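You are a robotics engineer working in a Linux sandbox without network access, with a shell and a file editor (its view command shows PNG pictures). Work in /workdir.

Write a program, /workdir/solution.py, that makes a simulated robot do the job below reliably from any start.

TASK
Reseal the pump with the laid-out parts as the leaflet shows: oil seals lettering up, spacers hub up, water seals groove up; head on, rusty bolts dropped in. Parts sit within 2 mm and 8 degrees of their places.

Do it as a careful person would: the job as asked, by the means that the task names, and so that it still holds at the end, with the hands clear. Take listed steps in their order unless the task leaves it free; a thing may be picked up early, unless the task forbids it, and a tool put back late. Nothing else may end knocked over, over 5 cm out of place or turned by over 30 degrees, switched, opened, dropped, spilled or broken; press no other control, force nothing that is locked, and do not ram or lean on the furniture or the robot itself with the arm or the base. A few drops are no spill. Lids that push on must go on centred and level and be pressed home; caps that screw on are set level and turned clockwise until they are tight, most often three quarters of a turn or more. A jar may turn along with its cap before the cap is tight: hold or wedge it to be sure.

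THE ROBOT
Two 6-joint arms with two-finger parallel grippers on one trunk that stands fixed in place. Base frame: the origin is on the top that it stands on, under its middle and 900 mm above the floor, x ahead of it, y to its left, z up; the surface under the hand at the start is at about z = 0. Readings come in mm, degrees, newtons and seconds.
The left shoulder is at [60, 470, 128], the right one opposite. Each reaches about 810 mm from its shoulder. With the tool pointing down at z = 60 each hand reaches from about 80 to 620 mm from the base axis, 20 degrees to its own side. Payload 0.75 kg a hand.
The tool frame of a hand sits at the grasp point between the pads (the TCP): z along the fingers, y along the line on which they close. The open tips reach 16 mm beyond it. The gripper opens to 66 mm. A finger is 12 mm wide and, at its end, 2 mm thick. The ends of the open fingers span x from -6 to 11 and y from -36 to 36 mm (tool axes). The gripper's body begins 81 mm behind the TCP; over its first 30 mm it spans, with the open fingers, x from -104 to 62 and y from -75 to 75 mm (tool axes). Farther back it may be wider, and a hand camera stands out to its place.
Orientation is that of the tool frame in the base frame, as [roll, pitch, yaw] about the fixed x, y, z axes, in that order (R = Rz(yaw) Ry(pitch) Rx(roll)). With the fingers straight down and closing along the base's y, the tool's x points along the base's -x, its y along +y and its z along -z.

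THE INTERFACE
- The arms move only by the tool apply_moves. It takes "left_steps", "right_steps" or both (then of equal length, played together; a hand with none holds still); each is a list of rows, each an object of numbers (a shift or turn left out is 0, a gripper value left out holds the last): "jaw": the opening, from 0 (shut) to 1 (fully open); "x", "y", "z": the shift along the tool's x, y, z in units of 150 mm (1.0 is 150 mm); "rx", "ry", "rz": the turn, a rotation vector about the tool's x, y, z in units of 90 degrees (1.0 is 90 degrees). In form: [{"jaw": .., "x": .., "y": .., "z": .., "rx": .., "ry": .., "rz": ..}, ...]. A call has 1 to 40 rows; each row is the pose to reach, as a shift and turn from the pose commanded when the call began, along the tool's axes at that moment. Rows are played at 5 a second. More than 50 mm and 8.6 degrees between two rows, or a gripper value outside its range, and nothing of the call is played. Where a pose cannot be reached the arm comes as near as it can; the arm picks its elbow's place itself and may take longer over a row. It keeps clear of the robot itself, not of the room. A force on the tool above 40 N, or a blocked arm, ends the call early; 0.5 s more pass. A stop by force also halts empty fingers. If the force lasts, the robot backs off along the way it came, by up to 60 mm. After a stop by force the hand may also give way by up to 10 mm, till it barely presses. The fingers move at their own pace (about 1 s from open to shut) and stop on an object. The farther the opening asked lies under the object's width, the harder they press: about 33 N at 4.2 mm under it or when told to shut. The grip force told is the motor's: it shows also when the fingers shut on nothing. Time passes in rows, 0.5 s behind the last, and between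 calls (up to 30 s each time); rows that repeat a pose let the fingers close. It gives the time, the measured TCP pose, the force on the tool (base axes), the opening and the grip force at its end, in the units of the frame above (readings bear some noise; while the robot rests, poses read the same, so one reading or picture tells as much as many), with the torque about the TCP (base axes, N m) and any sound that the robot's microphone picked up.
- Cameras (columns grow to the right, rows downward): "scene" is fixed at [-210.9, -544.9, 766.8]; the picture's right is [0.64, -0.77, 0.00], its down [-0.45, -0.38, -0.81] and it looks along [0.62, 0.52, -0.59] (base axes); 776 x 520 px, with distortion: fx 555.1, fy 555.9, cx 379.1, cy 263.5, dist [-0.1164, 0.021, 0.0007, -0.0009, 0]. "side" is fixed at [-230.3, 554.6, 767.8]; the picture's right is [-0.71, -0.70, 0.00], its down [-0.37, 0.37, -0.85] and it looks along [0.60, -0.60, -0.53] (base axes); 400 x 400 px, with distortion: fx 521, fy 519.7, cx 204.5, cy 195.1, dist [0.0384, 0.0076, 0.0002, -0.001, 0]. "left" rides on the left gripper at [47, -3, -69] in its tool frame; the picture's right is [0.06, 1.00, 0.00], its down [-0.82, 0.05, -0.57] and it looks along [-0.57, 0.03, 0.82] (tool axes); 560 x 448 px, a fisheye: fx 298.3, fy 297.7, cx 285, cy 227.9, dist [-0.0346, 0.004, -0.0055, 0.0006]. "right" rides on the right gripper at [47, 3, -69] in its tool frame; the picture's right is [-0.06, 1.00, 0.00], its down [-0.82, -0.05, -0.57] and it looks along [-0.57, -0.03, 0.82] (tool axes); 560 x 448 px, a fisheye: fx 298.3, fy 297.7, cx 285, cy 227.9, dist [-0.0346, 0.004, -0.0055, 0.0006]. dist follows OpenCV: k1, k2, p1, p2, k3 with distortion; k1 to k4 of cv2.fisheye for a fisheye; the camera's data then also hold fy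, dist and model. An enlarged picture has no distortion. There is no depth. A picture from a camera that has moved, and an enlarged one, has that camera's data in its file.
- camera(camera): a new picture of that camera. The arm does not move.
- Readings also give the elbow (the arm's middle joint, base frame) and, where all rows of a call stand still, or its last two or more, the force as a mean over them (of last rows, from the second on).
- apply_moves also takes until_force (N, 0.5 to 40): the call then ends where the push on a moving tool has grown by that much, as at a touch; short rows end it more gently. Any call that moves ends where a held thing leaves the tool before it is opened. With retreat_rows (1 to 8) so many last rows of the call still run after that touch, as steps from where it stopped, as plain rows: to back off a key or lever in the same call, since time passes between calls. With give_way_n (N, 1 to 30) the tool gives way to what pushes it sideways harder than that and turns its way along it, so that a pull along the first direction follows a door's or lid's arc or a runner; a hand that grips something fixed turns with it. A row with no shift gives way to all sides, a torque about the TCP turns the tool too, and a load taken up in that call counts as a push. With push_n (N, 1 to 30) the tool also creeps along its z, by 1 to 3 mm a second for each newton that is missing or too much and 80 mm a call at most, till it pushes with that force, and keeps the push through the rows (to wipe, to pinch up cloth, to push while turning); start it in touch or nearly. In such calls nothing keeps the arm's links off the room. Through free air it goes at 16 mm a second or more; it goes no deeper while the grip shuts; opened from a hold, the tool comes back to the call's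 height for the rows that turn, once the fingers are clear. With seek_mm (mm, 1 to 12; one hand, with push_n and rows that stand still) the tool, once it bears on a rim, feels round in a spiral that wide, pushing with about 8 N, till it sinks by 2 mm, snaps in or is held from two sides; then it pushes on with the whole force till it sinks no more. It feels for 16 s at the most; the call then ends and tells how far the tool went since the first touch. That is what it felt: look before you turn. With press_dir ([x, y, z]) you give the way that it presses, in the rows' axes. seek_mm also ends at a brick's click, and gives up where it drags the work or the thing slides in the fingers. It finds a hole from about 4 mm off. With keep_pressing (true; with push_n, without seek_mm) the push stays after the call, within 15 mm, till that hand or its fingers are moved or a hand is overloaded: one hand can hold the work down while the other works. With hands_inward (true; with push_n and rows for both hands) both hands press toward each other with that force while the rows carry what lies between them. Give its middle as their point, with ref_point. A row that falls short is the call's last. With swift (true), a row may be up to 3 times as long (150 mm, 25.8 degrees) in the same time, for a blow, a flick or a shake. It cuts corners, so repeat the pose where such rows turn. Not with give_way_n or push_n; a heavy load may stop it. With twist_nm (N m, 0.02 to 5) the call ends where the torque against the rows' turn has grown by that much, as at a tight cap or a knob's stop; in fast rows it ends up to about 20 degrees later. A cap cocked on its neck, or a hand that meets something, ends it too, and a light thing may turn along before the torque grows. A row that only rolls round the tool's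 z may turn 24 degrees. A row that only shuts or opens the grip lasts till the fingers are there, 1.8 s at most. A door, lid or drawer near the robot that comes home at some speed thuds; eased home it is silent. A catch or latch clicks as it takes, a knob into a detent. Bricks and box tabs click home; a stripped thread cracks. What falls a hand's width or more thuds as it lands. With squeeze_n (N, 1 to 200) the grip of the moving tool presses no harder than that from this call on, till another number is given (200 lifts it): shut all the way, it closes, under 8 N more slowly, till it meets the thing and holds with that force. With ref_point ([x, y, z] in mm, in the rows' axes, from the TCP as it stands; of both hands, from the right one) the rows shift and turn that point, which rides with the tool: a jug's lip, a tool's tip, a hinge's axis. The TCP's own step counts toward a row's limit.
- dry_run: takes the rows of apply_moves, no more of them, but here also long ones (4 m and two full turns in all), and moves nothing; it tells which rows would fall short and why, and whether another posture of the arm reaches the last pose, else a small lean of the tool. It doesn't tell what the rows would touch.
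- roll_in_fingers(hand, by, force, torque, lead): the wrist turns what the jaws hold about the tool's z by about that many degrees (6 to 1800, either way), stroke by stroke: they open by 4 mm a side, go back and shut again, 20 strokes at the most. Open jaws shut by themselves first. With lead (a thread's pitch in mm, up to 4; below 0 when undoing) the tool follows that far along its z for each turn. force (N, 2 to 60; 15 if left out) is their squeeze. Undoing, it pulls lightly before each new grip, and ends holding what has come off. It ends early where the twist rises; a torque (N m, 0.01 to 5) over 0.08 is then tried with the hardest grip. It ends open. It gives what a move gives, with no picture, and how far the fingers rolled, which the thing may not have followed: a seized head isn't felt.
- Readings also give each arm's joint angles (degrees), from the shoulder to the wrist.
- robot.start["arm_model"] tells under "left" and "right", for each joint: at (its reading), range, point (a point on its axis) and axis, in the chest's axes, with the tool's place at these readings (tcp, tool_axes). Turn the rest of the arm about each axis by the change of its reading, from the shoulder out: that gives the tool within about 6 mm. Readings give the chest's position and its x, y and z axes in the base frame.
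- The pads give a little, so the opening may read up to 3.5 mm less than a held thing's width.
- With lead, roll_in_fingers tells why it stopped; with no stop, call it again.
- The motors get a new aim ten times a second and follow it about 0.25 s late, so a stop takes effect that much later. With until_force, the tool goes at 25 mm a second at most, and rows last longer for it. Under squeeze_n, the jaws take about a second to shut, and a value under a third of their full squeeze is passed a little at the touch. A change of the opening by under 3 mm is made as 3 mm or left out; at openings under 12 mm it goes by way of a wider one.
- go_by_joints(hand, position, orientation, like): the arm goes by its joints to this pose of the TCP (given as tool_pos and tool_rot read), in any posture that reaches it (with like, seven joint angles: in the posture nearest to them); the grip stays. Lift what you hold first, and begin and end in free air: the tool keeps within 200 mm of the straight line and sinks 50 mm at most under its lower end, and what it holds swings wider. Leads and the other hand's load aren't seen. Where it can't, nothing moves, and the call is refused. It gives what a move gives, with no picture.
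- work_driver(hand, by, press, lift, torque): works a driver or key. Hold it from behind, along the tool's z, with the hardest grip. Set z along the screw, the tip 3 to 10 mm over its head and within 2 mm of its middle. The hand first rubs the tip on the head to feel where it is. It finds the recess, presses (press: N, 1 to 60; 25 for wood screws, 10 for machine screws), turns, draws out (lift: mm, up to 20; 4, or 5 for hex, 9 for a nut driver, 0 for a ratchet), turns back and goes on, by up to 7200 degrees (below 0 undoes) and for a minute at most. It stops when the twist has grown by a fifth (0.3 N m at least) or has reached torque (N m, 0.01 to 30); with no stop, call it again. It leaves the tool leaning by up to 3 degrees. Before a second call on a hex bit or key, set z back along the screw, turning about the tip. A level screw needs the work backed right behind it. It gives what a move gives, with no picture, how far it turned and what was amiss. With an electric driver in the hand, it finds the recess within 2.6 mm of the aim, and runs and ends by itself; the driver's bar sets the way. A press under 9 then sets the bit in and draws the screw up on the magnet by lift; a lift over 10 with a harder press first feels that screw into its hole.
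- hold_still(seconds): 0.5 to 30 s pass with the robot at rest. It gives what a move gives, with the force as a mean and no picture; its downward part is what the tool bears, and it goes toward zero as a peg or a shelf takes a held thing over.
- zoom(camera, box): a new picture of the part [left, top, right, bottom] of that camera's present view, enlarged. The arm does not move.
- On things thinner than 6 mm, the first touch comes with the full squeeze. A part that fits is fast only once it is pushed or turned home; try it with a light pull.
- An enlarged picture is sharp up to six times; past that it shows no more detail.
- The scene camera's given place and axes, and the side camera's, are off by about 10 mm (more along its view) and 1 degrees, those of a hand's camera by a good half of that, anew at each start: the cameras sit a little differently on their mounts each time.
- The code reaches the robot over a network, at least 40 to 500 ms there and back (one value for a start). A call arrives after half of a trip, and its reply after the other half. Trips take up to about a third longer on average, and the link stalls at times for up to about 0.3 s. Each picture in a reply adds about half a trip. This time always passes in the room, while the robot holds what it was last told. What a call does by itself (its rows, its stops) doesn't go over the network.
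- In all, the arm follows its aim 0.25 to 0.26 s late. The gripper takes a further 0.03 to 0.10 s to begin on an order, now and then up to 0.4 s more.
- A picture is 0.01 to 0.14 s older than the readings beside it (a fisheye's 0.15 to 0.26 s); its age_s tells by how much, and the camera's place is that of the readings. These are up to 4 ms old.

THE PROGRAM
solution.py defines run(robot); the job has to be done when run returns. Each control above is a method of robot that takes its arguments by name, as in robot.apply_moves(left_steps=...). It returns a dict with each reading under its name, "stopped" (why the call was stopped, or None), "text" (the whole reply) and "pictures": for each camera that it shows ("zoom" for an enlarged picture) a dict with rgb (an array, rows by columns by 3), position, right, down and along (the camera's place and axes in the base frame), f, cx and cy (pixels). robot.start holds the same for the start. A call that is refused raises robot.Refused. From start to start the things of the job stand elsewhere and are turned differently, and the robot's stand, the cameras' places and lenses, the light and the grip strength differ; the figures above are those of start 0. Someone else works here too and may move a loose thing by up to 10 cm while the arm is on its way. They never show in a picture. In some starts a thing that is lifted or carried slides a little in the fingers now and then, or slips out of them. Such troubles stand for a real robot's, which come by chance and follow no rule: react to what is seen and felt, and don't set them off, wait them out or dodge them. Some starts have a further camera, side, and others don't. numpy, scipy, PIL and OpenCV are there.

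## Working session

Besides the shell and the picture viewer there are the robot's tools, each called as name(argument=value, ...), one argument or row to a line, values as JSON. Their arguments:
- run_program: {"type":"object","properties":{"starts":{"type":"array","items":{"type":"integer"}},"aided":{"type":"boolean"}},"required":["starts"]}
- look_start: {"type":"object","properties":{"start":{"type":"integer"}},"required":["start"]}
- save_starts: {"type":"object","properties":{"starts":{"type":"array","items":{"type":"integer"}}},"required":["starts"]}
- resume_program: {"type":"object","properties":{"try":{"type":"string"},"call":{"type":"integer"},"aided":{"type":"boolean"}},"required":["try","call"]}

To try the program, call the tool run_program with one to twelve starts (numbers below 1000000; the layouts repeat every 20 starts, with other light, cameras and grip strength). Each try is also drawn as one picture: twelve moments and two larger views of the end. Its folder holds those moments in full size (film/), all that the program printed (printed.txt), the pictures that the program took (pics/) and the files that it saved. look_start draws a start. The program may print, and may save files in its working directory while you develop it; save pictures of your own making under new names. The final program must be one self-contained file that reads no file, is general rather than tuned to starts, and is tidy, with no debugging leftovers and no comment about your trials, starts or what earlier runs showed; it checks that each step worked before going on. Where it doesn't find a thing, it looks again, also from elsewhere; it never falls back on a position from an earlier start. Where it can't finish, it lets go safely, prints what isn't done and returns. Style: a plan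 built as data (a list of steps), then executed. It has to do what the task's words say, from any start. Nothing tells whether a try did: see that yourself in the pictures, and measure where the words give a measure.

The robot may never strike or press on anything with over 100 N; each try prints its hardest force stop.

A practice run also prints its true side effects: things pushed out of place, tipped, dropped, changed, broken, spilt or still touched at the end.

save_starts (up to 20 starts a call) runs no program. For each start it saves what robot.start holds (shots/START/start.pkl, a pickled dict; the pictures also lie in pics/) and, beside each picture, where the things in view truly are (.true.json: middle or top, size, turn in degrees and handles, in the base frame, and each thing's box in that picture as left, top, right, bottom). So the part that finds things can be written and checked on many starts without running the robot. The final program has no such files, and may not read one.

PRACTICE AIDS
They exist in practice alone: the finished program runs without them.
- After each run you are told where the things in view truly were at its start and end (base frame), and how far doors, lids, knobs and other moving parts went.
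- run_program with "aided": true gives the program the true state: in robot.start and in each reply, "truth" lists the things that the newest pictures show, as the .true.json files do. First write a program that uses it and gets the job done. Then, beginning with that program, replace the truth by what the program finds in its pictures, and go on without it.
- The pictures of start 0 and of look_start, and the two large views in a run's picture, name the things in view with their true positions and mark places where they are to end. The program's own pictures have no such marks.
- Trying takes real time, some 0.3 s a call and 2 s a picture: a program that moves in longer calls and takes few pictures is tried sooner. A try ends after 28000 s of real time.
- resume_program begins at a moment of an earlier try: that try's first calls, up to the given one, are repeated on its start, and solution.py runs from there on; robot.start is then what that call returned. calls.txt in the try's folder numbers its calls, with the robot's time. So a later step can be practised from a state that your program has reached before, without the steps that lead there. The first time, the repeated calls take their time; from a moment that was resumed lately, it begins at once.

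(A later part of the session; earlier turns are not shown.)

```bash
cd /workdir; cat dev/src/a_core.py
```

```text
import math
from collections import namedtuple
from functools import partial
from itertools import product

import cv2
import numpy as np
from scipy import ndimage
from scipy.spatial.transform import Rotation

UP = np.array([0.0, 0.0, 1.0])
EX, EY = np.eye(3)[:2]
HANDS = ("left", "right")


class Failed(Exception):
    """A step could not be done."""


class Lost(Failed):
    """A thing is not where it was thought to be; a new look round may help."""


# ---------------------------------------------------------------- geometry

def vec(*values):
    return np.array(values, float)


def norm(v):
    return float(np.linalg.norm(v))


def unit(v):
    v = np.asarray(v, float)
    return v / (np.linalg.norm(v, axis=-1, keepdims=True) + 1e-12)


def turn(rotvec):
    """Rotation matrix of a rotation vector in degrees."""
    return cv2.Rodrigues(np.radians(np.asarray(rotvec, float)))[0]


def turn_of(rot):
    return np.degrees(Rotation.from_matrix(rot).as_rotvec())


def rot_y(deg):
    c, s = math.cos(math.radians(deg)), math.sin(math.radians(deg))
    return np.array([[c, 0, s], [0, 1, 0], [-s, 0, c]])


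def rot_z(deg):
    c, s = math.cos(math.radians(deg)), math.sin(math.radians(deg))
    return np.array([[c, -s, 0], [s, c, 0], [0, 0, 1]])


def swing(a, b):
    """The least rotation that takes direction a to direction b."""
    axis = np.cross(unit(a), unit(b))
    return turn(unit(axis) * math.degrees(math.atan2(norm(axis), unit(a) @ unit(b))))


def angle_between(a, b):
    return math.degrees(math.acos(np.clip(unit(a) @ unit(b), -1, 1)))


def heading(v):
    return math.degrees(math.atan2(v[1], v[0]))


def wrap(deg):
    return (deg + 180) % 360 - 180


def nearest_rotation(m):
    u, _, vt = np.linalg.svd(m)
    return u @ vt


def attitude(yaw, lean=0.0):
    """Fingers down, the camera looking toward yaw; a positive lean raises the camera."""
    return rot_z(yaw) @ rot_y(180 + lean)


class Pose:
    """A rigid transform."""

    def __init__(self, p, rot):
        self.p, self.rot = np.asarray(p, float), np.asarray(rot, float)

    def __matmul__(self, other):
        return Pose(self.p + self.rot @ other.p, self.rot @ other.rot)

    def __call__(self, points):
        return np.asarray(points, float) @ self.rot.T + self.p

    def inv(self):
        return Pose(-self.rot.T @ self.p, self.rot.T)

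    def shifted(self, d):
        return Pose(self.p + d, self.rot)

    def toward(self, other, part):
        w = turn_of(self.rot.T @ other.rot)
        return Pose(self.p + part * (other.p - self.p), self.rot @ turn(part * w))


def pose_at(point, in_tool, rot):
    """The tool pose of this rotation that brings a point of the tool to a place."""
    return Pose(point - rot @ in_tool, rot)


class Kinematics:
    """An arm with a spherical wrist, its lengths taken from the robot's arm model."""

    JOINTS = [0, 1, 3, 4, 5, 6]

    def __init__(self, model, chest):
        axes = unit(np.array(model["axis"])[self.JOINTS])
        points = np.array(model["point"])[self.JOINTS] + chest
        link = Pose(np.zeros(3), np.eye(3))
        zero_axes, zero_points = [], []
        for axis, point, at in zip(axes, points, np.array(model["at"])[self.JOINTS]):
            zero_axes.append(link.rot @ axis)
            zero_points.append(link(point))
            back = turn(-at * axis)
            link = link @ Pose(point - back @ point, back)
        self.sign = np.round(np.sum(zero_axes, axis=1))
        self.range = np.array(model["range"])[self.JOINTS]
        self.shoulder = zero_points[1]
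        upper = zero_points[2] - self.shoulder
        self.upper = norm(upper)
        self.crank = math.degrees(math.atan2(upper[0], upper[2]))
        self.fore = norm(zero_points[4] - zero_points[2])
        self.hand = norm(link(np.array(model["tcp"]) + chest) - zero_points[4])

    def frames(self, q):
        """The elbow, the wrist and the tool's pose."""
        t = q * self.sign
        base = rot_z(t[0])
        elbow = self.shoulder + self.upper * (base @ rot_y(t[1] + self.crank))[:, 2]
        fore = base @ rot_y(t[1] + t[2])
        wrist = elbow + self.fore * fore[:, 2]
        rot = fore @ rot_z(t[3]) @ rot_y(t[4]) @ rot_z(t[5])
        return elbow, wrist, Pose(wrist + self.hand * rot[:, 2], rot)

    def forward(self, q):
        return self.frames(q)[2]

    def inverse(self, pose, near=None):
        """Joint angles with the wrist bent down (or nearest to `near`); None out of reach."""
        w = pose.p - self.hand * pose.rot[:, 2] - self.shoulder
        bend = (w @ w - self.upper ** 2 - self.fore ** 2) / (2 * self.upper * self.fore)
        if abs(bend) > 1:
            if near is None:
                return None
            bend = np.sign(bend)
        bend = math.acos(bend)
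        rise = math.atan2(math.hypot(w[0], w[1]), w[2]) - math.atan2(
            self.fore * math.sin(bend), self.upper + self.fore * math.cos(bend))
        t = [heading(w), math.degrees(rise) - self.crank, math.degrees(bend) + self.crank]
        m = (rot_z(t[0]) @ rot_y(t[1] + t[2])).T @ pose.rot
        t += [heading(m[:, 2]), math.degrees(math.acos(np.clip(m[2, 2], -1, 1))),
              heading((-m[2, 0], m[2, 1]))]
        q = np.array(t) * self.sign
        if near is None:
            return q
        other = q * [1, 1, 1, 1, -1, 1] + [0, 0, 0, 180, 0, 180]
        options = [near + wrap(o - near) for o in (q, other)]
        return min(options, key=lambda o: np.abs(o - near).sum())

    def jacobian(self, q, in_tool):
        """Shift of a point of the tool (mm) and the tool's turn, per degree of each joint."""
        here = self.forward(q)
        columns = []
        for d in np.eye(6) * 0.01:
            there = self.forward(q + d)
            spin = there.rot @ here.rot.T
            columns.append(np.r_[there(in_tool) - here(in_tool),
                                 np.degrees([spin[2, 1], spin[0, 2], spin[1, 0]])] * 100)
        return np.array(columns).T


# ---------------------------------------------------------------- pictures

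class Picture:
    """A hand camera's picture; its pose follows the arm's present calibration."""

    def __init__(self, data, arm):
        self.rgb = np.ascontiguousarray(data["rgb"])
        self.height, self.width = self.rgb.shape[:2]
        self.focal = vec(data["f"], data.get("fy", data["f"]))
        self.centre = vec(data["cx"], data["cy"])
        self.dist = np.array(data["dist"], float) if data.get("model") == "fisheye" else None
        axes = np.array([data["right"], data["down"], data["along"]], float).T
        self.given = Pose(data["position"], nearest_rotation(axes))
        self.arm, self.jaw, self.tool_read = arm, arm.jaw, arm.read_pose()
        self.locate()

    def locate(self):
        self.q = self.arm.joints_of_camera(self.given, self.tool_read)
        self.tool = self.arm.true_pose(self.q)
        self.camera = self.tool @ self.arm.mount

    def stretch(self, angle):
        k, a = self.dist, angle * angle
        return 1 + a * (k[0] + a * (k[1] + a * (k[2] + a * k[3])))

    def pixels(self, local):
        """Pixels of points given in the camera's frame."""
        if self.dist is None:
            return self.centre + self.focal * local[..., :2] / np.maximum(local[..., 2:], 1e-6)
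        r = np.hypot(local[..., 0], local[..., 1]) + 1e-12
        angle = np.minimum(np.arctan2(r, local[..., 2]), 1.25)
        return self.centre + self.focal * local[..., :2] * (angle * self.stretch(angle) / r)[..., None]

    def project(self, points):
        return self.pixels((np.asarray(points, float) - self.camera.p) @ self.camera.rot)

    def rays(self, uv):
        """Directions of pixels in the camera's frame."""
        xy = (np.asarray(uv, float) - self.centre) / self.focal
        if self.dist is None:
            return unit(np.concatenate([xy, np.ones_like(xy[..., :1])], -1))
        r = np.linalg.norm(xy, axis=-1, keepdims=True) + 1e-12
        angle = r
        for _ in range(8):
            angle = r / self.stretch(np.minimum(angle, 1.25))
        return np.concatenate([xy / r * np.sin(angle), np.cos(angle)], -1)

    def on_level(self, uv, z):
        d = self.rays(uv) @ self.camera.rot.T
        return self.camera.p + d * ((z - self.camera.p[2]) / d[..., 2])[..., None]

    def shows(self, uv, margin=0):
        inside = ((uv[..., 0] >= margin) & (uv[..., 0] <= self.width - 1 - margin)
                  & (uv[..., 1] >= margin) & (uv[..., 1] <= self.height - 1 - margin))
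        if self.dist is None:
            return inside
        return inside & (np.linalg.norm((uv - self.centre) / self.focal, axis=-1) < 0.93)

    def sample(self, image, uv):
        """Values of an image of this picture's size at a 2-D array of pixels."""
        uv = uv.astype(np.float32)
        return cv2.remap(image, uv[..., 0], uv[..., 1], cv2.INTER_LINEAR,
                         borderMode=cv2.BORDER_REPLICATE)

    def gray(self):
        return cv2.cvtColor(self.rgb.astype(np.float32), cv2.COLOR_RGB2GRAY)


# ---------------------------------------------------------------- the arm

OPEN, FULL_SQUEEZE = 66.0, 200
TIP = vec(2.8, 0.5, 16)  # the middle of the fingers' ends, in the tool's frame
WAIST, SHOULDER, ELBOW, FOREARM, WRIST, ROLL = range(6)
STIFFNESS = vec(0.75, 3.6, 3.8, 1.0, 1.5, 0.5)  # N m a degree


class Arm:
    """One arm: its calibration, its commanded pose and its moves, all in true coordinates."""

    def __init__(self, robot, hand):
        start = robot.start
        self.robot, self.hand, self.side = robot, hand, 1 if hand == "left" else -1
        self.kin = Kinematics(start["arm_model"][hand], np.array(start["chest position"]))
        self.reading = start
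        self.q = np.array(start[hand + "_joint angles"])[Kinematics.JOINTS]
        self.note(start)
        self.command, self.load = self.read_pose(), 0.0
        self.offset = np.zeros(6)
        camera = start["pictures"][hand]
        axes = nearest_rotation(np.array([camera["right"], camera["down"], camera["along"]]).T)
        self.given_mount = self.read_pose().inv() @ Pose(camera["position"], axes)
        self.given_bias = np.zeros(3)
        self.mount = self.given_mount
        self.lens = Picture(camera, self)

    def read_pose(self):
        rot = Rotation.from_euler("xyz", self.reading[self.hand + "_tool_rot"], degrees=True)
        return Pose(self.reading[self.hand + "_tool_pos"], rot.as_matrix())

    def note(self, reading):
        self.reading = reading
        self.jaw = reading[self.hand + "_gripper_width"]
        near = np.array(reading[self.hand + "_joint angles"])[Kinematics.JOINTS]
        self.q = self.kin.inverse(self.read_pose(), near)

    def joints_of_camera(self, given, tool_read):
        pose = given.shifted(-self.given_bias) @ self.given_mount.inv()
        return self.kin.inverse(pose, self.kin.inverse(tool_read, self.q))

    def true_pose(self, q=None):
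        return self.kin.forward((self.q if q is None else q) + self.offset)

    def joints(self, pose, near=None):
        """Joint readings at which the tool truly has this pose."""
        q = self.kin.inverse(pose, None if near is None else near + self.offset)
        return None if q is None else q - self.offset

    def margin(self, q):
        """Degrees that this posture keeps from the joints' limits and from singular postures."""
        if q is None:
            return -99.0
        limits = min((q - self.kin.range[:, 0]).min(), (self.kin.range[:, 1] - q).min())
        return min(limits, q[2] - self.kin.crank - 10, abs(q[4]) - 12)

    def strain(self, q):
        """How ill a posture suits fine work; infinite if it cannot be taken."""
        if self.margin(q) < 3 or q[ELBOW] < 42:
            return math.inf
        return (max(0, 62 - q[ELBOW]) + 0.4 * max(0, abs(q[FOREARM]) - 55) + max(0, 30 - q[WRIST])
                + 0.1 * max(0, abs(q[ROLL]) - 90) + 0.3 * max(0, q[WRIST] - 110))

    def look(self):
        data = self.robot.camera(camera=self.hand)["pictures"][self.hand]
        return self.seen(data)

    def zoom(self, points, margin=0.0):
        """An enlarged picture round these points."""
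        points = np.atleast_2d(points)
        camera = self.true_pose() @ self.mount
        uv = self.lens.pixels(camera.inv()(points))
        pad = margin * self.lens.focal[0] / norm(points.mean(0) - camera.p)
        half = min(max((uv.max(0) - uv.min(0)).max() / 2 + pad, 42), 200)
        size = vec(self.lens.width, self.lens.height)
        middle = np.clip((uv.max(0) + uv.min(0)) / 2, half, size - half)
        box = [int(round(v)) for v in np.r_[middle - half, middle + half]]
        return self.seen(self.robot.zoom(camera=self.hand, box=box)["pictures"]["zoom"])

    def seen(self, data):
        picture = Picture(data, self)
        self.q = picture.q
        return picture

    def play(self, poses, jaws, **options):
        """Send commanded poses as rows, in as few calls as the limits allow; gives why it stopped."""
        queue, last = [], self.command
        for pose, jaw in zip(poses, jaws):
            count = math.ceil(max(norm(pose.p - last.p) / 48, norm(turn_of(last.rot.T @ pose.rot)) / 8, 1))
            queue += [(last.toward(pose, (k + 1) / count), jaw) for k in range(count)]
            last = pose
        stopped = None
        while queue and not stopped:
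            rows = []
            for pose, jaw in queue[:40]:
                step = self.command.inv() @ pose
                spin = turn_of(step.rot)
                if norm(spin) > 150:
                    break
                row = dict(zip(("x", "y", "z", "rx", "ry", "rz"),
                               map(float, np.r_[step.p / 150, spin / 90])))
                if jaw is not None:
                    row["jaw"] = float(np.clip(jaw / OPEN, 0, 1))
                rows.append(row)
            self.note(self.robot.apply_moves(**{self.hand + "_steps": rows}, **options))
            self.command, queue = queue[len(rows) - 1][0], queue[len(rows):]
            stopped = self.reading["stopped"] or ("out of reach" in self.reading["text"] and "out of reach")
        if stopped:
            self.take_command()
        return stopped

    def droop(self, q):
        """How far each joint hangs behind its command by gravity, and trails it by friction."""
        elbow, wrist, tool = self.kin.frames(q)
        t = q * self.kin.sign
        fore = rot_z(t[0]) @ rot_y(t[1] + t[2])
        out = (elbow - self.kin.shoulder) @ rot_z(t[0])[:, 0] / self.kin.upper
        lever = np.cross(UP, tool.rot[:, 2])
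        roll, pitch = lever @ fore[:, 2], lever @ (fore @ rot_z(t[3]))[:, 1]
        sag = vec(0, -0.56 - 0.84 * out, -0.48, 0.37 * roll, -0.18 * pitch, 0)
        friction = vec(0.14, 0.5 + 0.48 * abs(out), 0.38, 0.13, 0.16, 0.1)
        if self.load:
            extra = self.load * self.kin.jacobian(q, TIP)[2] * 57.3 / 1000 / STIFFNESS
            sag, friction = sag + extra, friction + 0.3 * np.abs(extra)
        return sag, friction

    def take_command(self):
        """Give an absolute command for the present posture, so that the commanded pose is known."""
        pose = self.kin.forward(self.q + self.droop(self.q)[0])
        angles = Rotation.from_matrix(pose.rot).as_euler("xyz", degrees=True)
        try:
            self.note(self.robot.go_by_joints(hand=self.hand, position=pose.p.tolist(), orientation=angles.tolist(),
                                              like=self.reading[self.hand + "_joint angles"]))
        except self.robot.Refused:
            pose = self.read_pose()
        self.command = pose

    def steps(self, start, goal, pace, straight):
        """Joint angles from start to goal, along a line in space or in the joints."""
        a, b = self.kin.forward(start), self.kin.forward(goal)
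        count = max(1, math.ceil(norm(b.p - a.p) / pace))
        while True:
            path = [start]
            for k in range(1, count + 1):
                q = start + (goal - start) * k / count
                path.append(self.kin.inverse(a.toward(b, k / count), q) if straight else q)
            poses = [self.kin.forward(q) for q in path]
            most = max(max(norm(v.p - u.p) / pace, norm(turn_of(u.rot.T @ v.rot)) / 5)
                       for u, v in zip(poses, poses[1:]))
            if most <= 1.001:
                return path[1:]
            count = math.ceil(count * most)

    def follow(self, legs, jaw=None, rest=1, **options):
        """Go through legs of (joint angles, mm a row, straight).

        A joint that moves is led by its friction; one that stands keeps its command.
        """
        path, commands = [self.q], []
        for goal, pace, straight in legs:
            path += self.steps(path[-1], goal, pace, straight)
        sag, friction = self.droop(self.q)
        lead = np.clip(self.kin.inverse(self.command, self.q) - self.q - sag, -friction - 0.3, friction + 0.3)
        for before, q in zip(path, path[1:]):
            sag, friction = self.droop(q)
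            moving = np.clip((q - before) / 0.04, -1, 1)
            lead = friction * moving + (1 - np.abs(moving)) * lead
            commands.append(self.kin.forward(q + sag + lead))
        commands += commands[-1:] * rest
        return self.play(commands, [jaw] * len(commands), **options)

    def move(self, *poses, pace=25.0, **options):
        """Go in straight lines through true poses."""
        legs, q = [], self.q
        for pose in poses:
            q = self.joints(pose, q)
            legs.append((q, pace, True))
        return self.follow(legs, **options)

    def route(self, goal, height, pace=35.0):
        """Legs that rise, swing over at this height of the fingertips, and come down to a true pose."""
        if self.joints(goal) is None:
            raise Failed("%s is out of the %s arm's reach" % (np.round(goal.p), self.hand))
        legs = []
        for pose, near in ((self.true_pose(), self.q), (goal, None)):
            rise = max(0.0, height - pose(TIP)[2])
            while rise > 5 and self.margin(self.joints(pose.shifted(rise * UP))) < 0:
                rise -= 5
            legs.append((self.joints(pose.shifted(rise * UP), near), pace, near is not None))
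        return legs + [(self.joints(goal), pace * 0.6, True)]

    def travel(self, goal, height, **options):
        return self.follow(self.route(goal, height), **options)

    def grip(self, width, squeeze=FULL_SQUEEZE):
        self.play([self.command] * 2, [width] * 2, squeeze_n=squeeze)

    def relax(self):
        """Stay in place, and press on nothing."""
        self.play([self.kin.forward(self.q + self.droop(self.q)[0])] * 2, [None] * 2)

    def lacking(self, point, target):
        """Turns of shoulder, forearm and wrist that bring a point of the tool to a target, and their mm."""
        joints, turns = [SHOULDER, FOREARM, WRIST], np.zeros(6)
        slopes = self.kin.jacobian(self.q + self.offset, point)[:3]
        for _ in range(2):
            turns[joints] += np.linalg.solve(slopes[:, joints], target - self.true_pose(self.q + turns)(point))
        return turns, turns * np.linalg.norm(slopes, axis=0), slopes

    def above(self, pose, height):
        """Joint angles from which the shoulder alone lowers the tool by this height to a pose."""
        q = self.joints(pose, self.q)
        q[SHOULDER] += height / self.kin.jacobian(q, TIP)[2, SHOULDER]
        return q

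    def align(self, point, target, within, tries=6):
        """Aim the wrist so that the shoulder alone will lower a point of the tool onto a target.

        The joints stick and slip, so each try backs off by a degree and lands anew.
        """
        extra = np.zeros(6)
        for _ in range(tries):
            turns, miss, slopes = self.lacking(point, target)
            if math.hypot(miss[FOREARM], miss[WRIST]) < within:
                break
            wanted = np.isin(np.arange(6), (FOREARM, WRIST)) & (np.abs(miss) > 0.6 * within)
            goal = self.q + wanted * turns
            back = wanted * np.where(slopes[2] > -0.3, 0.8, -0.8)
            self.follow([(goal + back, 25, False), (goal + wanted * extra, 2, False)])
            extra = np.clip(extra + 0.6 * wanted * (goal - self.q), -0.5, 0.5)

    def lower(self, point, z, pace=3.0, urges=0, **options):
        """Bring a point of the tool to a level by the shoulder alone, urging it on where it stays higher."""
        def shoulder_turn():
            miss = z - self.true_pose()(point)[2]
            return np.eye(6)[SHOULDER] * miss / self.kin.jacobian(self.q, point)[2, SHOULDER]

        self.follow([(self.q + shoulder_turn(), pace, False)], **options)
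        for _ in range(urges):
            if self.true_pose()(point)[2] > z + 0.6:
                aim = self.kin.forward(self.kin.inverse(self.command, self.q) + 0.8 * shoulder_turn())
                self.play([aim] * 2, [None] * 2)

    def rise(self, height, pace=8.0, **options):
        return self.move(self.true_pose().shifted(height * UP), pace=pace, **options)


# ---------------------------------------------------------------- self-calibration

def skew(v):
    return np.cross(np.eye(3), v[..., None, :])


def find_features(picture):
    gray = (255 * (picture.gray() / 255) ** 0.6).astype(np.uint8)
    gray = cv2.resize(gray, None, fx=2, fy=2, interpolation=cv2.INTER_CUBIC)
    sift = cv2.SIFT_create(nfeatures=1500, contrastThreshold=0.012)
    keys, codes = sift.detectAndCompute(gray, cv2.resize(picture.arm.open_view, None, fx=2, fy=2))
    uv = (np.array([k.pt for k in keys]) + 0.25) / 2 - 0.5
    return picture.rays(uv), np.sqrt(codes / codes.sum(1, keepdims=True))


def feature_tracks(pictures):
    """Lists of (picture index, ray) that show one and the same spot of the room."""
    features = [find_features(p) for p in pictures]
    parent = {}

    def root(key):
        while parent.setdefault(key, key) != key:
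            key = parent[key]
        return key

    for i, (rays_i, codes_i) in enumerate(features):
        for j, (rays_j, codes_j) in enumerate(features[:i]):
            likeness = codes_i @ codes_j.T
            best = likeness.argmax(1)
            top = np.sqrt(np.maximum(1 - np.partition(likeness, -2, axis=1)[:, -2:], 0))
            a = np.flatnonzero(top[:, 1] < 0.78 * top[:, 0])
            b = best[a]
            one, two = pictures[i].camera, pictures[j].camera
            plane = unit(np.cross(two.p - one.p, rays_i[a] @ one.rot.T))
            fits = np.abs(np.sum(plane * (rays_j[b] @ two.rot.T), 1)) < 0.22
            a, b = a[fits], b[fits]
            if len(a) < 14:
                continue
            _, inlier = cv2.findEssentialMat(
                rays_i[a, :2] / rays_i[a, 2:], rays_j[b, :2] / rays_j[b, 2:], np.eye(3),
                cv2.RANSAC, 0.999, 0.003)
            if inlier is not None and inlier.sum() >= 14:
                for k in np.flatnonzero(inlier):
                    parent[root((i, a[k]))] = root((j, b[k]))
    groups = {}
    for key in list(parent):
        groups.setdefault(root(key), []).append(key)
    return [[(i, features[i][0][k]) for i, k in group] for group in groups.values()
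            if len(group) >= 3 and len({i for i, _ in group}) == len(group)]


def crossing(origins, directions):
    """The point nearest to some rays, and how well they fix it."""
    across = np.eye(3) - directions[:, :, None] * directions[:, None, :]
    total = across.sum(0) + 1e-9 * np.eye(3)
    return np.linalg.solve(total, np.einsum("nij,nj->i", across, origins)), np.linalg.eigvalsh(total)[0]


def open_view(pictures):
    """The part of a hand camera's pictures that its own dark fingers leave free."""
    bright = np.percentile([p.gray() for p in pictures], 85, axis=0)
    return cv2.erode(np.uint8(bright > 0.4 * np.percentile(bright, 80)), np.ones((11, 11)))


def fit_given_mount(arm, pictures):
    """How the camera's given place relates to the tool's reading."""
    rots = [p.tool_read.rot.T @ p.given.rot for p in pictures]
    rows = [np.c_[p.tool_read.rot, np.eye(3)] for p in pictures] + [0.2 * np.eye(6)[3:]]
    gaps = [p.given.p - p.tool_read.p for p in pictures] + [np.zeros(3)]
    x = np.linalg.lstsq(np.vstack(rows), np.concatenate(gaps), rcond=None)[0]
    arm.given_mount, arm.given_bias = Pose(x[:3], nearest_rotation(np.mean(rots, 0))), x[3:]
    arm.mount = arm.given_mount


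def calibrate(arms, pictures):
    """Bundle adjustment of the joints' zero errors and the cameras' mounts; gives the spots."""
    for arm in arms:
        own = [p for p in pictures if p.arm is arm]
        arm.open_view, arm.offset = open_view(own), np.zeros(6)
        fit_given_mount(arm, own)
    for picture in pictures:
        picture.locate()
    tracks, spots = [], []
    for track in feature_tracks(pictures):
        spot, strength = crossing(np.array([pictures[i].camera.p for i, _ in track]),
                                  np.array([pictures[i].camera.rot @ ray for i, ray in track]))
        if strength > 0.02:
            tracks.append(track)
            spots.append(spot)
    if len(tracks) < 60:
        raise Lost("too few features to calibrate the hand cameras")
    spots = np.array(spots)
    view = np.array([i for track in tracks for i, _ in track])
    spot = np.array([k for k, track in enumerate(tracks) for _ in track])
    ray = np.array([r for track in tracks for _, r in track])
    spread = np.r_[np.tile([2, 2, 2, 6, 2, 2, 6, 6, 8, 0.5, 0.5, 0.5], len(arms)),
                   np.tile([0.2, 0.2, 0.2, 0.03, 0.03, 0.03], len(pictures))]
    x = np.zeros(len(spread))
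    first = 12 * len(arms)
    for scale in (30, 20, 10, 10, 5, 5, 3, 2, 1.5, 1, 1, 0.7, 0.7, 0.5, 0.5, 0.5, 0.5, 0.5):
        places, rots = [], []
        slopes = np.zeros((len(pictures), 6, len(x)))
        for i, picture in enumerate(pictures):
            k, arm, own = 12 * arms.index(picture.arm), picture.arm, slice(first + 6 * i, first + 6 * i + 6)
            places.append(picture.camera.p + x[own][:3])
            rots.append(turn(x[own][3:]) @ picture.camera.rot)
            slopes[i, :, k:k + 6] = arm.kin.jacobian(picture.q + arm.offset, arm.mount.p)
            slopes[i, :3, k + 6:k + 9] = slopes[i, 3:, k + 9:k + 12] = picture.tool.rot
            slopes[i, :, own] = np.eye(6)
        to_spot = spots[spot] - np.array(places)[view]
        d, seen = unit(to_spot), np.einsum("nij,nj->ni", np.array(rots)[view], ray)
        error = 300 * (d - seen)
        miss = np.linalg.norm(error, axis=1)
        weight = 3 / np.sqrt(1 + (miss / scale) ** 2)[:, None, None]
        by_spot = (300 * weight * (np.eye(3) - d[:, :, None] * d[:, None, :])
                   / np.linalg.norm(to_spot, axis=1)[:, None, None])
        by_x = np.concatenate([-by_spot, np.radians(300) * weight * skew(seen)], 2) @ slopes[view]
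        error = error[:, :, None] * weight
        own = np.tile(1e-5 * np.eye(3), (len(spots), 1, 1))
        mixed, pull = np.zeros((len(spots), 3, len(x))), np.zeros((len(spots), 3, 1))
        for total, term in ((own, by_spot), (mixed, by_x), (pull, error)):
            np.add.at(total, spot, by_spot.transpose(0, 2, 1) @ term)
        inverse = np.linalg.inv(own)
        flat, shared = by_x.reshape(-1, len(x)), mixed.reshape(-1, len(x))
        step = np.linalg.solve(
            flat.T @ flat - shared.T @ (inverse @ mixed).reshape(-1, len(x)) + np.diag(spread ** -2),
            shared.T @ (inverse @ pull).ravel() - flat.T @ error.ravel() - x / spread ** 2)
        spots -= (inverse @ (pull + mixed @ step[:, None]))[:, :, 0]
        x += step
        for k, arm in enumerate(arms):
            part = x[12 * k:12 * k + 12]
            arm.offset = part[:6].copy()
            arm.mount = Pose(arm.given_mount.p + part[6:9], turn(part[9:]) @ arm.given_mount.rot)
        for picture in pictures:
            picture.locate()
    if np.median(miss) > 0.8:
        raise Lost("the hand cameras' pictures do not agree")
    good = np.bincount(spot, miss > 1, len(spots)) == 0
    return spots[good]


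SURVEY = [  # x, y toward the hand's own side, z, yaw toward that side, lean, sideways lean
    (390, 240, 210, 0, 25, 0),
    (330, 130, 130, 50, 0, 0),
    (260, 120, 200, 20, 20, -15),
    (260, 20, 160, -60, 5, 0),
    (370, 60, 150, -110, -5, -10),
    (420, 20, 140, -45, -15, 0),
    (490, 120, 150, -20, -5, -10),
    (470, 200, 200, -80, 10, -15),
    (400, 200, 240, -130, 15, 10),
    (400, 160, 260, -30, -5, 20),
]


def survey_poses(arm, round_number):
    dx, dy, dz, dyaw = ((0, 0, 0, 0), (-30, 40, 10, 15), (-15, 70, 25, -20))[round_number % 3]
    for x, y, z, yaw, lean, sideways in SURVEY:
        yield Pose((x + dx, arm.side * (y + dy), z + dz),
                   attitude(arm.side * (yaw + dyaw), lean) @ turn((arm.side * sideways, 0, 0)))


def park(arm):
    arm.travel(Pose((270, arm.side * 420, 240), attitude(-arm.side * 15)), 200)
```

```bash
cd /workdir; cat dev/src/b_edges.py dev/src/c_parts.py dev/src/d_map.py
```

```text
# ---------------------------------------------------------------- fitting outlines to pictures

class Outline:
    """Points of a thing's edges, with tangents, outward directions and expected contrast.

    contrast is 1 where the inside is darker, -1 where it is lighter, 0 where either may be.
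    """

    def __init__(self, points, tangents, outward, visible=True, contrast=0, group=0):
        count = len(points)
        self.points = np.asarray(points, float)
        self.tangents = np.broadcast_to(tangents, (count, 3))
        self.outward = np.broadcast_to(outward, (count, 3))
        self.visible = np.broadcast_to(visible, count).copy()
        self.contrast = np.broadcast_to(contrast, count)
        self.group = np.broadcast_to(group, count)

    @staticmethod
    def join(parts, pose=None):
        whole = Outline(*(np.concatenate([getattr(p, name) for p in parts]) for name in (
            "points", "tangents", "outward", "visible", "contrast", "group")))
        if pose is not None:
            whole.points = pose(whole.points)
            whole.tangents, whole.outward = whole.tangents @ pose.rot.T, whole.outward @ pose.rot.T
        return whole

    def in_picture(self, picture):
        """Pixels of the points and the outward normals there."""
        uv = picture.project(self.points)
        along = unit(picture.project(self.points + 0.1 * self.tangents) - uv)
        normal = along[:, ::-1] * [1, -1]
        out = picture.project(self.points + 0.1 * self.outward) - uv
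        return uv, normal * np.where(np.sum(normal * out, 1) < 0, -1, 1)[:, None]


def spokes(count):
    angle = np.arange(count) * 2 * math.pi / count
    return np.c_[np.cos(angle), np.sin(angle), np.zeros(count)]


def circle(centre, radius, count, hole=False, **options):
    """A level circle; for a hole, its outside is toward the centre."""
    out = spokes(count)
    return Outline(centre + radius * out, out[:, [1, 0, 2]] * [-1, 1, 0], -out if hole else out, **options)


def segment(a, b, outward, count, **options):
    a, b = np.asarray(a, float), np.asarray(b, float)
    return Outline(a + ((np.arange(count) + 0.5) / count)[:, None] * (b - a), unit(b - a), outward, **options)


def at_level(points, eye, z):
    """Where the lines of sight to these points cross a level."""
    return eye + (points - eye) * ((z - eye[2]) / (points[..., 2] - eye[2]))[..., None]


def edge_channels(picture):
    """Brightness on a scale that evens out shade, and yellowness."""
    if not hasattr(picture, "channels"):
        rgb = cv2.GaussianBlur(picture.rgb.astype(np.float32), (0, 0), 0.8)
        green, blue = rgb[..., 1], rgb[..., 2]
        picture.channels = np.dstack([rgb.mean(2), (green - blue) / (green + blue + 25)])
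    return picture.channels


def edge_profiles(picture, outline, reach, yellow):
    """How well an edge fits at each whole offset along each point's normal."""
    uv, normal = outline.in_picture(picture)
    offsets = np.arange(-reach - 3, reach + 4)
    tangent = normal[:, ::-1] * [1, -1]
    grid = uv[:, None] + offsets[:, None] * normal[:, None]
    values = np.mean([picture.sample(edge_channels(picture), grid + k * tangent[:, None])
                      for k in (-3, -1.5, 0, 1.5, 3)], 0)
    slope = values[:, 3:-1] - values[:, 1:-3] + 0.5 * (values[:, 4:] - values[:, :-4])
    level = ndimage.maximum_filter1d(values[..., 0], 15, axis=1)[:, 2:-2] + 12
    light = slope[..., 0] / level
    contrast = outline.contrast[:, None]
    strength = np.where(contrast == 0, np.abs(light), light * contrast)
    if yellow:
        strength = np.hypot(np.maximum(strength, 0), yellow * slope[..., 1])
    return uv, normal, strength, outline.visible & picture.shows(uv, 5)


def edge_points(picture, outline, reach, yellow, least):
    """The picture's edges nearest to an outline: pixels, normals and weights."""
    uv, normal, strength, usable = edge_profiles(picture, outline, reach, yellow)
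    inner = strength[:, 1:-1]
    peak = (inner >= strength[:, :-2]) & (inner > strength[:, 2:]) & (inner > least)
    offsets = np.arange(-reach, reach + 1)
    merit = peak * np.sqrt(np.abs(inner)) * np.exp(-0.5 * (offsets / (0.7 * reach)) ** 2)
    rows, best = np.arange(len(uv)), merit.argmax(1)
    a, b, c = (strength[rows, best + k] for k in range(3))
    offset = offsets[best] + np.clip(0.5 * (a - c) / np.minimum(a - 2 * b + c, -1e-9), -0.5, 0.5)
    weight = usable * peak[rows, best] * np.minimum(1, np.abs(b) / (3 * least))
    return uv + offset[:, None] * normal, normal, weight, usable


class Fit:
    """The pose near a rough one that lays an outline on the pictures' edges, and the share found there.

    spread tells how far three shifts and three turns, along the given axes, may be off.
    """

    def __init__(self, pictures, outline, rough, spread, axes=np.eye(3), reaches=(14, 8, 5, 3), yellow=0.0,
                 least=0.05):
        def placed(values):
            return Pose(rough.p + axes @ values[:3], turn(axes @ values[3:]) @ rough.rot)

        def misses(values):
            move = placed(values) @ placed(origin).inv()
            uv = np.concatenate([p.project(move(o.points)) for p, o in zip(pictures, outlines)])
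            return np.sum((uv - target) * normal, 1)

        x, spread = np.zeros(6), np.array(spread, float)
        for reach in reaches:
            origin = x
            outlines = [outline(placed(x), p) for p in pictures]
            found = [edge_points(p, o, reach, yellow, least) for p, o in zip(pictures, outlines)]
            target, normal, weight, usable = (np.concatenate(v) for v in zip(*found))
            base = misses(x)
            slopes = np.array([(misses(x + 0.01 * d) - base) * 100 for d in np.eye(6)]).T
            for scale in np.geomspace(reach / 2, max(0.6, reach / 6), 6):
                miss = base + slopes @ (x - origin)
                w = weight / (1 + (miss / scale) ** 2) ** 2 / 4
                information = slopes.T @ (w[:, None] * slopes) + np.diag(spread ** -2)
                x = x - np.linalg.solve(information, slopes.T @ (w * miss) + x / spread ** 2)
        self.pose = placed(x)
        self.hit, self.usable = weight * (np.abs(base + slopes @ (x - origin)) < 2), usable
        self.group = np.concatenate([o.group for o in outlines])
        self.deviation = np.sqrt(np.diag(np.linalg.inv(information)))
        self.share = self.hit.sum() / max(usable.sum(), 10)

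    def share_of(self, group):
        mine = self.group == group
        return self.hit[mine].sum() / max(self.usable[mine].sum(), 3)

    def evidence(self, group):
        """Points of a group that were found, less those that should show and don't."""
        mine = self.group == group
        return 2 * self.hit[mine].sum() - self.usable[mine].sum()


def gradients(picture, step):
    """Shade-free brightness and yellowness gradients of the picture shrunk by a whole factor."""
    cache = picture.__dict__.setdefault("gradients", {})
    if step not in cache:
        small = cv2.GaussianBlur(edge_channels(picture), (0, 0), 0.6 * step)[::step, ::step].copy()
        small[..., 0] = np.log(small[..., 0] + 12)
        cache[step] = [cv2.Sobel(small, cv2.CV_32F, 1 - k, k) / 4 for k in (0, 1)]
    return cache[step]


def shift_scores(picture, outline, reach, step, yellow=0.0, cap=0.15):
    """How well an outline fits when shifted over a square of pixels; also the shifts."""
    uv, normal = outline.in_picture(picture)
    count = math.ceil(reach / step)
    border = 2 * count + 1
    gx, gy = (np.pad(g, ((border, border), (border, border), (0, 0))) for g in gradients(picture, step))
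    total = np.zeros((2 * count + 1, 2 * count + 1), np.float32)
    used = np.flatnonzero(outline.visible & picture.shows(uv, -reach))
    for k in used:
        u, v = np.round(uv[k] / step).astype(int) + border
        window = np.s_[v - count:v + count + 1, u - count:u + count + 1]
        (nx, ny), contrast = normal[k], outline.contrast[k]
        across = nx * gx[window] + ny * gy[window]
        along = np.abs(nx * gy[window] - ny * gx[window])
        value = (across[..., 0] * contrast if contrast else np.abs(across[..., 0])) - along[..., 0]
        if yellow:
            value = value + yellow * (np.abs(across[..., 1]) - along[..., 1])
        total += np.clip(value / cap, -0.5, 1)
    return total / max(len(used), 10), np.arange(-count, count + 1) * step


def best_match(picture, outline, roughs, reach, step, **options):
    """Of some rough poses, each shifted level by up to reach mm, the one that suits best; also its score."""
    matches = []
    for rough in roughs:
        scale = picture.focal[0] / norm(rough.p - picture.camera.p)
        scores, shifts = shift_scores(picture, outline(rough, picture), reach * scale, step, **options)
        row, column = np.unravel_index(scores.argmax(), scores.shape)
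        moved = picture.on_level(picture.project(rough.p) + [shifts[column], shifts[row]], rough.p[2])
        matches.append((Pose(moved, rough.rot), float(scores.max())))
    return max(matches, key=lambda match: match[1])
# ---------------------------------------------------------------- the parts' shapes

PLUNGER_RADIUS = 5.95
PLUNGER_STOP = 1.3  # how far a plunger that is pushed in stands above its spacer
PLUNGERS = vec((0, -30, 14.5), (0, 0, 21.5), (0, 30, 18))
HOLES = vec((22, -54, 0), (22, 54, 0), (-22, -54, 0), (-22, 54, 0), (-22, 0, 0))
HOLE_RADIUS = 3.0
BOSS_HEIGHT, BOSS_RADIUS, BOSS_BORE = 24.0, 6.1, 3.4
PLATE_HEIGHT = 5.0
HEAD_HEIGHT = 58.0
BOLT_LENGTH = 37.0  # from the middle of its head

# Rings as stacked tubes: the outer wall and the bore, each from (radius, z) up to (radius, z).
TUBES = {
    "oil seal": vec([[(10.0, 0.1), (10.0, 4.55)], [(6.0, 0.0), (5.92, 4.35)]]),
    "water seal": vec([[(9.8, 0.0), (10.5, 5.3)], [(6.3, 0.0), (5.96, 4.8)]]),
    "spacer": vec([[(12.9, 0.1), (12.95, 2.9)], [(6.5, 0.0), (6.65, 2.7)]],
                  [[(9.25, 2.95), (9.2, 8.1)], [(7.85, 2.95), (7.92, 8.1)]]),
}
GROOVE = vec((9.58, 5.3), (7.42, 5.2))


def radial(points):
    return np.hypot(points[..., 0], points[..., 1])


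def hidden_by(tubes, points, eye):
    """Which points are hidden from an eye above by upright tubes round the origin."""
    hidden = np.zeros(len(points), bool)
    for foot, top in tubes.transpose(0, 2, 1, 3):
        for (outer, z), (inner, _) in np.linspace(foot, top, 9):
            r = radial(at_level(points, eye, z))
            hidden |= (z > points[:, 2] + 0.6) & (r < outer - 0.05) & (r > inner + 0.05)
    return hidden


def ring_outline(shape, pose, picture, feet=True, plunger=None, count=48):
    """A ring's rims; group 0 is its contour, 1 its bore's contour, 2 the creases, 3 the groove.

    A dark ring's foot is lost in its own shadow where it lies on something. A plunger, given by its
    top, hides what lies behind it.
    """
    eye, tubes = pose.inv()(picture.camera.p), TUBES[shape]
    dark = 0 if shape == "spacer" else 1
    facing = spokes(count) @ eye
    parts = []
    for level, tube in enumerate(tubes):
        for hole, wall in enumerate(tube):
            flare = (wall[1, 0] - wall[0, 0]) / (wall[1, 1] - wall[0, 1])
            wall_seen = (facing > wall[0, 0] + flare * eye[2]) != hole
            for top, (radius, z) in enumerate(wall):
                rim = circle(z * UP, radius, count, hole)
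                contour = (wall_seen != top) & (level == 0)
                rim.visible = (wall_seen | (top == 1)) & ~hidden_by(tubes, rim.points, eye)
                if dark:
                    rim.visible &= contour & (feet or top == 1)
                rim.contrast, rim.group = contour * dark, np.where(contour, hole, 2)
                parts.append(rim)
    if shape == "water seal":
        parts += [circle(z * UP, radius, count, hole, contrast=1, group=3) for hole, (radius, z) in enumerate(GROOVE)]
    whole = Outline.join(parts, pose)
    if plunger is not None:
        for z in plunger[2] - np.arange(0, 22, 1.5):
            behind = radial(at_level(whole.points, picture.camera.p, z) - plunger) < PLUNGER_RADIUS + 0.7
            whole.visible = whole.visible & ~(behind & (z > whole.points[:, 2] - 1.5))
    return whole


def tube_flanks(radius, foot, top, eye, count, **options):
    """The two straight sides of an upright cylinder round the origin."""
    toward = unit(eye * [1, 1, 0])
    near = min(radius / max(radial(eye), 1e-6), 1.0)
    sides = [near * toward + k * math.sqrt(1 - near ** 2) * np.cross(UP, toward) for k in (1, -1)]
    return [segment(radius * s + foot * UP, radius * s + top * UP, s, count, visible=near < 0.8, **options)
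            for s in sides]


def tube_end(radius, z, way, eye, count, **options):
    """The part of a cylinder's end, facing up (way 1) or down, that lies on its contour."""
    rim = circle(z * UP, radius, count, **options)
    rim.visible = (spokes(count) @ eye > radius) != (way * (eye[2] - z) > 0)
    return rim


def bolt_outline(pose, picture):
    """A bolt's contour; group 0 is its shank, 1 its head, 2 its tip, 3 the last of its shank."""
    eye = pose.inv()(picture.camera.p)
    shank = (tube_flanks(3.0, -14, -4, eye, 6, contrast=1) + tube_flanks(2.8, -25, -14, eye, 7, contrast=1)
             + tube_flanks(2.8, 1 - BOLT_LENGTH, -25, eye, 8, contrast=1, group=3)
             + [tube_end(2.55, 0.2 - BOLT_LENGTH, -1, eye, 36, contrast=1, group=2)])
    head = tube_flanks(5.0, -2.8, 2.5, eye, 6, contrast=1, group=1)
    ends = [tube_end(4.7, 2.95, 1, eye, 32, contrast=1, group=1), tube_end(4.95, -3, -1, eye, 32, contrast=1, group=1)]
    for part in shank:
        part.visible = part.visible & (radial(at_level(part.points, eye, -3)) > (5.5 if eye[2] > -3 else 0))
    ends[1].visible &= np.abs(ends[1].points @ np.cross(UP, unit(eye * [1, 1, 0]))) > 3.4
    return Outline.join(shank + head + ends, pose)


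def boss_outline(pose, picture):
    return Outline.join([circle(0 * UP, BOSS_BORE, 36, contrast=1), circle(0 * UP, BOSS_RADIUS, 36, group=1)], pose)


def plunger_outline(pose, picture, length=10.0):
    """The face, the chamfer's foot and the flanks of a plunger."""
    eye = pose.inv()(picture.camera.p)
    parts = [circle(0 * UP, 5.16, 36), circle(-0.8 * UP, PLUNGER_RADIUS, 36, group=1)]
    if length > 2:
        parts += tube_flanks(PLUNGER_RADIUS, -length, -1, eye, 10, group=2)
    return Outline.join(parts, pose)


def pump_outline(pose, picture, plungers=PLUNGERS):
    """The pump's bolt holes (groups 0 to 4) and the faces of its plungers."""
    return Outline.join([circle(hole, HOLE_RADIUS, 24, contrast=1, group=k) for k, hole in enumerate(HOLES)]
                        + [circle(top, 5.16, 24, group=5) for top in plungers], pose)


def gap_to_head(points, boss_height=BOSS_HEIGHT):
    """How far points in the head's frame lie outside its towers, its pipe and its bosses."""
    x, y, z = np.moveaxis(points, -1, 0)
    tower = np.hypot(x, np.minimum(np.abs(y), np.abs(np.abs(y) - 30)))
    boss = np.min([radial(points - hole) for hole in HOLES], 0)
    gaps = [np.maximum(tower - radius, z - top) for radius, top in ((16, 19), (13, 46), (11, HEAD_HEIGHT))]
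    gaps += [np.maximum(np.hypot(x, z - 38) - 11, np.abs(y) - 67), np.maximum(boss - 6.5, z - boss_height - 0.5)]
    return np.min(gaps, 0)


def behind_head(points, eye):
    """Which points of the head its upper parts hide from an eye above."""
    return np.any([(gap_to_head(at_level(points, eye, z)) < 0) & (z > points[:, 2] + 0.5) for z in range(6, 60, 3)], 0)


def head_outline(pose, picture):
    """The holes of the head's bosses (groups 0 to 4), the bosses' rims (5) and its plate's contour (6)."""
    eye = pose.inv()(picture.camera.p)
    parts = [circle(hole + BOSS_HEIGHT * UP, BOSS_BORE, 24, contrast=1, group=k) for k, hole in enumerate(HOLES)]
    parts += [circle(hole + BOSS_HEIGHT * UP, BOSS_RADIUS, 24, group=5) for hole in HOLES]
    for out, reach, half in ((EX, 29, 60), (-EX, 29, 60), (EY, 66, 23), (-EY, 66, 23)):
        middle = reach * out + (0 if eye @ out > reach else PLATE_HEIGHT) * UP
        along = half * np.cross(UP, out)
        parts.append(segment(middle - along, middle + along, out, int(half / 1.5), group=6))
    whole = Outline.join(parts)
    whole.visible = ~behind_head(whole.points, eye)
    return Outline.join([whole], pose)
# ---------------------------------------------------------------- the map of the bench

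def peaks(score, least, apart):
    """Indices of the local maxima of a score, the best first."""
    tops = np.argwhere((score == ndimage.maximum_filter(score, 5)) & (score > least))
    kept = []
    for top in tops[np.argsort(-score[tuple(tops.T)])][:400]:
        if all(norm(top - other) > apart for other in kept):
            kept.append(top)
    return kept


def shifted_image(image, offset):
    """The image's values at each pixel plus an offset (row, column)."""
    move = np.float32([[1, 0, -offset[1]], [0, 1, -offset[0]]])
    return cv2.warpAffine(image, move, image.shape[::-1], borderMode=cv2.BORDER_REPLICATE)


def round_about(image, radius, rank):
    """Of 16 values on a circle round each pixel, the one of this rank."""
    values = np.array([shifted_image(image, radius * spoke) for spoke in spokes(16)])
    return np.partition(values, rank, axis=0)[rank]


def box_kernel(half_length, half_width, yaw, reach):
    x, y = np.mgrid[-reach:reach + 1, -reach:reach + 1]
    along, across = (np.dstack([x, y]) @ rot_z(yaw)[:2, :2]).transpose(2, 0, 1)
    return np.float32(np.clip(half_length + 0.5 - np.abs(along), 0, 1) * np.clip(half_width + 0.5 - np.abs(across), 0, 1))


class Map:
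    """The bench top from above, a pixel a millimetre, as the median of hand-camera pictures."""

    LOW, HIGH = vec(70, -400), vec(680, 480)

    def __init__(self, pictures, z=3.0, low=LOW, high=HIGH):
        self.low = np.floor(low)
        x, y = np.mgrid[self.low[0]:high[0], self.low[1]:high[1]]
        grid = np.dstack([x, y, np.full_like(x, z)])
        layers = np.full((len(pictures),) + x.shape + (3,), np.inf, np.float16)
        self.views = np.zeros(x.shape, int)
        for layer, picture in zip(layers, pictures):
            uv, sight = picture.project(grid), grid - picture.camera.p
            seen = (picture.shows(uv) & (unit(sight)[..., 2] < -0.6)
                    & (picture.sample(picture.arm.open_view, uv) > 0))
            if seen.sum() > 500:
                values = np.log(picture.sample(picture.rgb, uv)[seen] + 8.0)
                layer[seen] = values - np.median(values, 0)
                self.views += seen
        layers.sort(0)
        middle = [np.take_along_axis(layers, k[None, ..., None], 0)[0].astype(np.float32)
                  for k in (np.maximum(self.views - 1, 0) // 2, self.views // 2)]
        self.colour = np.nan_to_num(np.mean(middle, 0), posinf=0)
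        self.dark = -self.colour.mean(2)
        self.yellow = cv2.GaussianBlur(self.colour[..., 1] - self.colour[..., 2], (0, 0), 1)

    def place(self, index):
        return np.r_[self.low + index, 0]

    def rings(self, image, wall, outside, least):
        score = round_about(image, wall, 3) - round_about(image, outside, 9)
        return [(self.place(i), score[tuple(i)]) for i in peaks(score, least, 14)]

    def seals(self):
        """Places and scores of what may be seals, the likeliest first."""
        return self.rings(cv2.GaussianBlur(self.dark, (0, 0), 0.8), 8.2, 13.5, 0.3)

    def spacers(self):
        return self.rings(self.yellow, 10.0, 17.0, 0.08)

    def bolts(self):
        """Middles, scores and headings of short, dark, rusty bars."""
        dark = cv2.GaussianBlur(self.dark, (0, 0), 1.0)
        rust = cv2.GaussianBlur(self.colour[..., 0] - self.colour[..., 2], (0, 0), 1.0)
        best, way = np.zeros_like(dark), np.zeros_like(dark)
        for yaw in range(0, 180, 6):
            along, across = rot_z(yaw).T[:2]
            ridge = dark - np.maximum(shifted_image(dark, 8 * across), shifted_image(dark, -8 * across))
            line = np.sort([shifted_image(ridge, s * along) for s in np.linspace(-16, 16, 9)], 0)[:6].mean(0)
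            beyond = np.maximum(*(np.minimum(shifted_image(ridge, 25 * s), shifted_image(ridge, 31 * s))
                                  for s in (along, -along)))
            red = np.mean([shifted_image(rust, s * along) for s in np.linspace(-16, 16, 9)], 0)
            score = (line - 0.7 * np.maximum(beyond, 0)) * np.clip(red / 0.12, 0, 1)
            way[score > best] = yaw
            best = np.maximum(best, score)
        return [(self.place(i), best[tuple(i)], self.thick_end(i, way[tuple(i)])) for i in peaks(best, 0.25, 18)]

    def thick_end(self, index, yaw):
        """Of a heading and its opposite, the one toward which a bar ends thicker."""
        def thickness(way):
            flanks = [index + rot_z(way)[:2, :2] @ spot for spot in product(range(12, 22), (-5, -4, 4, 5))]
            return ndimage.map_coordinates(self.dark, np.transpose(flanks), order=1).sum()

        return max(yaw, yaw + 180, key=thickness)

    def rectangle(self, image, length, width, yaws):
        """Middle, heading and score of the rectangle that stands out most from what is round it."""
        small, best = cv2.resize(image, None, fx=0.5, fy=0.5, interpolation=cv2.INTER_AREA), (None, 0, 0)
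        reach = int(math.hypot(length, width) / 4) + 8
        for yaw in yaws:
            inner, outer = (box_kernel(length / 4 + k, width / 4 + k, yaw, reach) for k in (0, 5))
            score = cv2.filter2D(small, -1, inner / inner.sum() - (outer - inner) / (outer - inner).sum(),
                                 borderType=cv2.BORDER_CONSTANT)
            top = np.unravel_index(score.argmax(), score.shape)
            if score[top] > best[2]:
                best = (self.place(2 * np.array(top) + 0.5), yaw, float(score[top]))
        return best

    def head(self):
        return self.rectangle(np.clip(self.yellow, 0, 0.3) / 0.3, 58, 132, range(-90, 90, 3))

    def pump(self):
        return self.rectangle(np.clip(self.dark - 0.25, 0, 0.4) / 0.4, 130, 190, range(-30, 31, 3))

    def taken(self):
        """Where something other than the bare top shows; stains have no sharp edges."""
        smooth, window = cv2.GaussianBlur(self.colour, (0, 0), 1.0), np.ones((5, 5))
        edges = (cv2.dilate(smooth, window) - cv2.erode(smooth, window)).max(2) > 0.3
        edges &= ndimage.minimum_filter(self.views, 9) > 0
        odd = (np.ptp(smooth, axis=2) > 0.25) | (self.dark > 0.8) | (self.dark < -0.38)
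        solid = ndimage.binary_propagation(edges, mask=edges | odd) | (self.views == 0)
        solid = ndimage.binary_fill_holes(ndimage.binary_closing(solid, iterations=2, border_value=1))
        return ndimage.binary_opening(ndimage.binary_erosion(solid, border_value=1), border_value=1)
```

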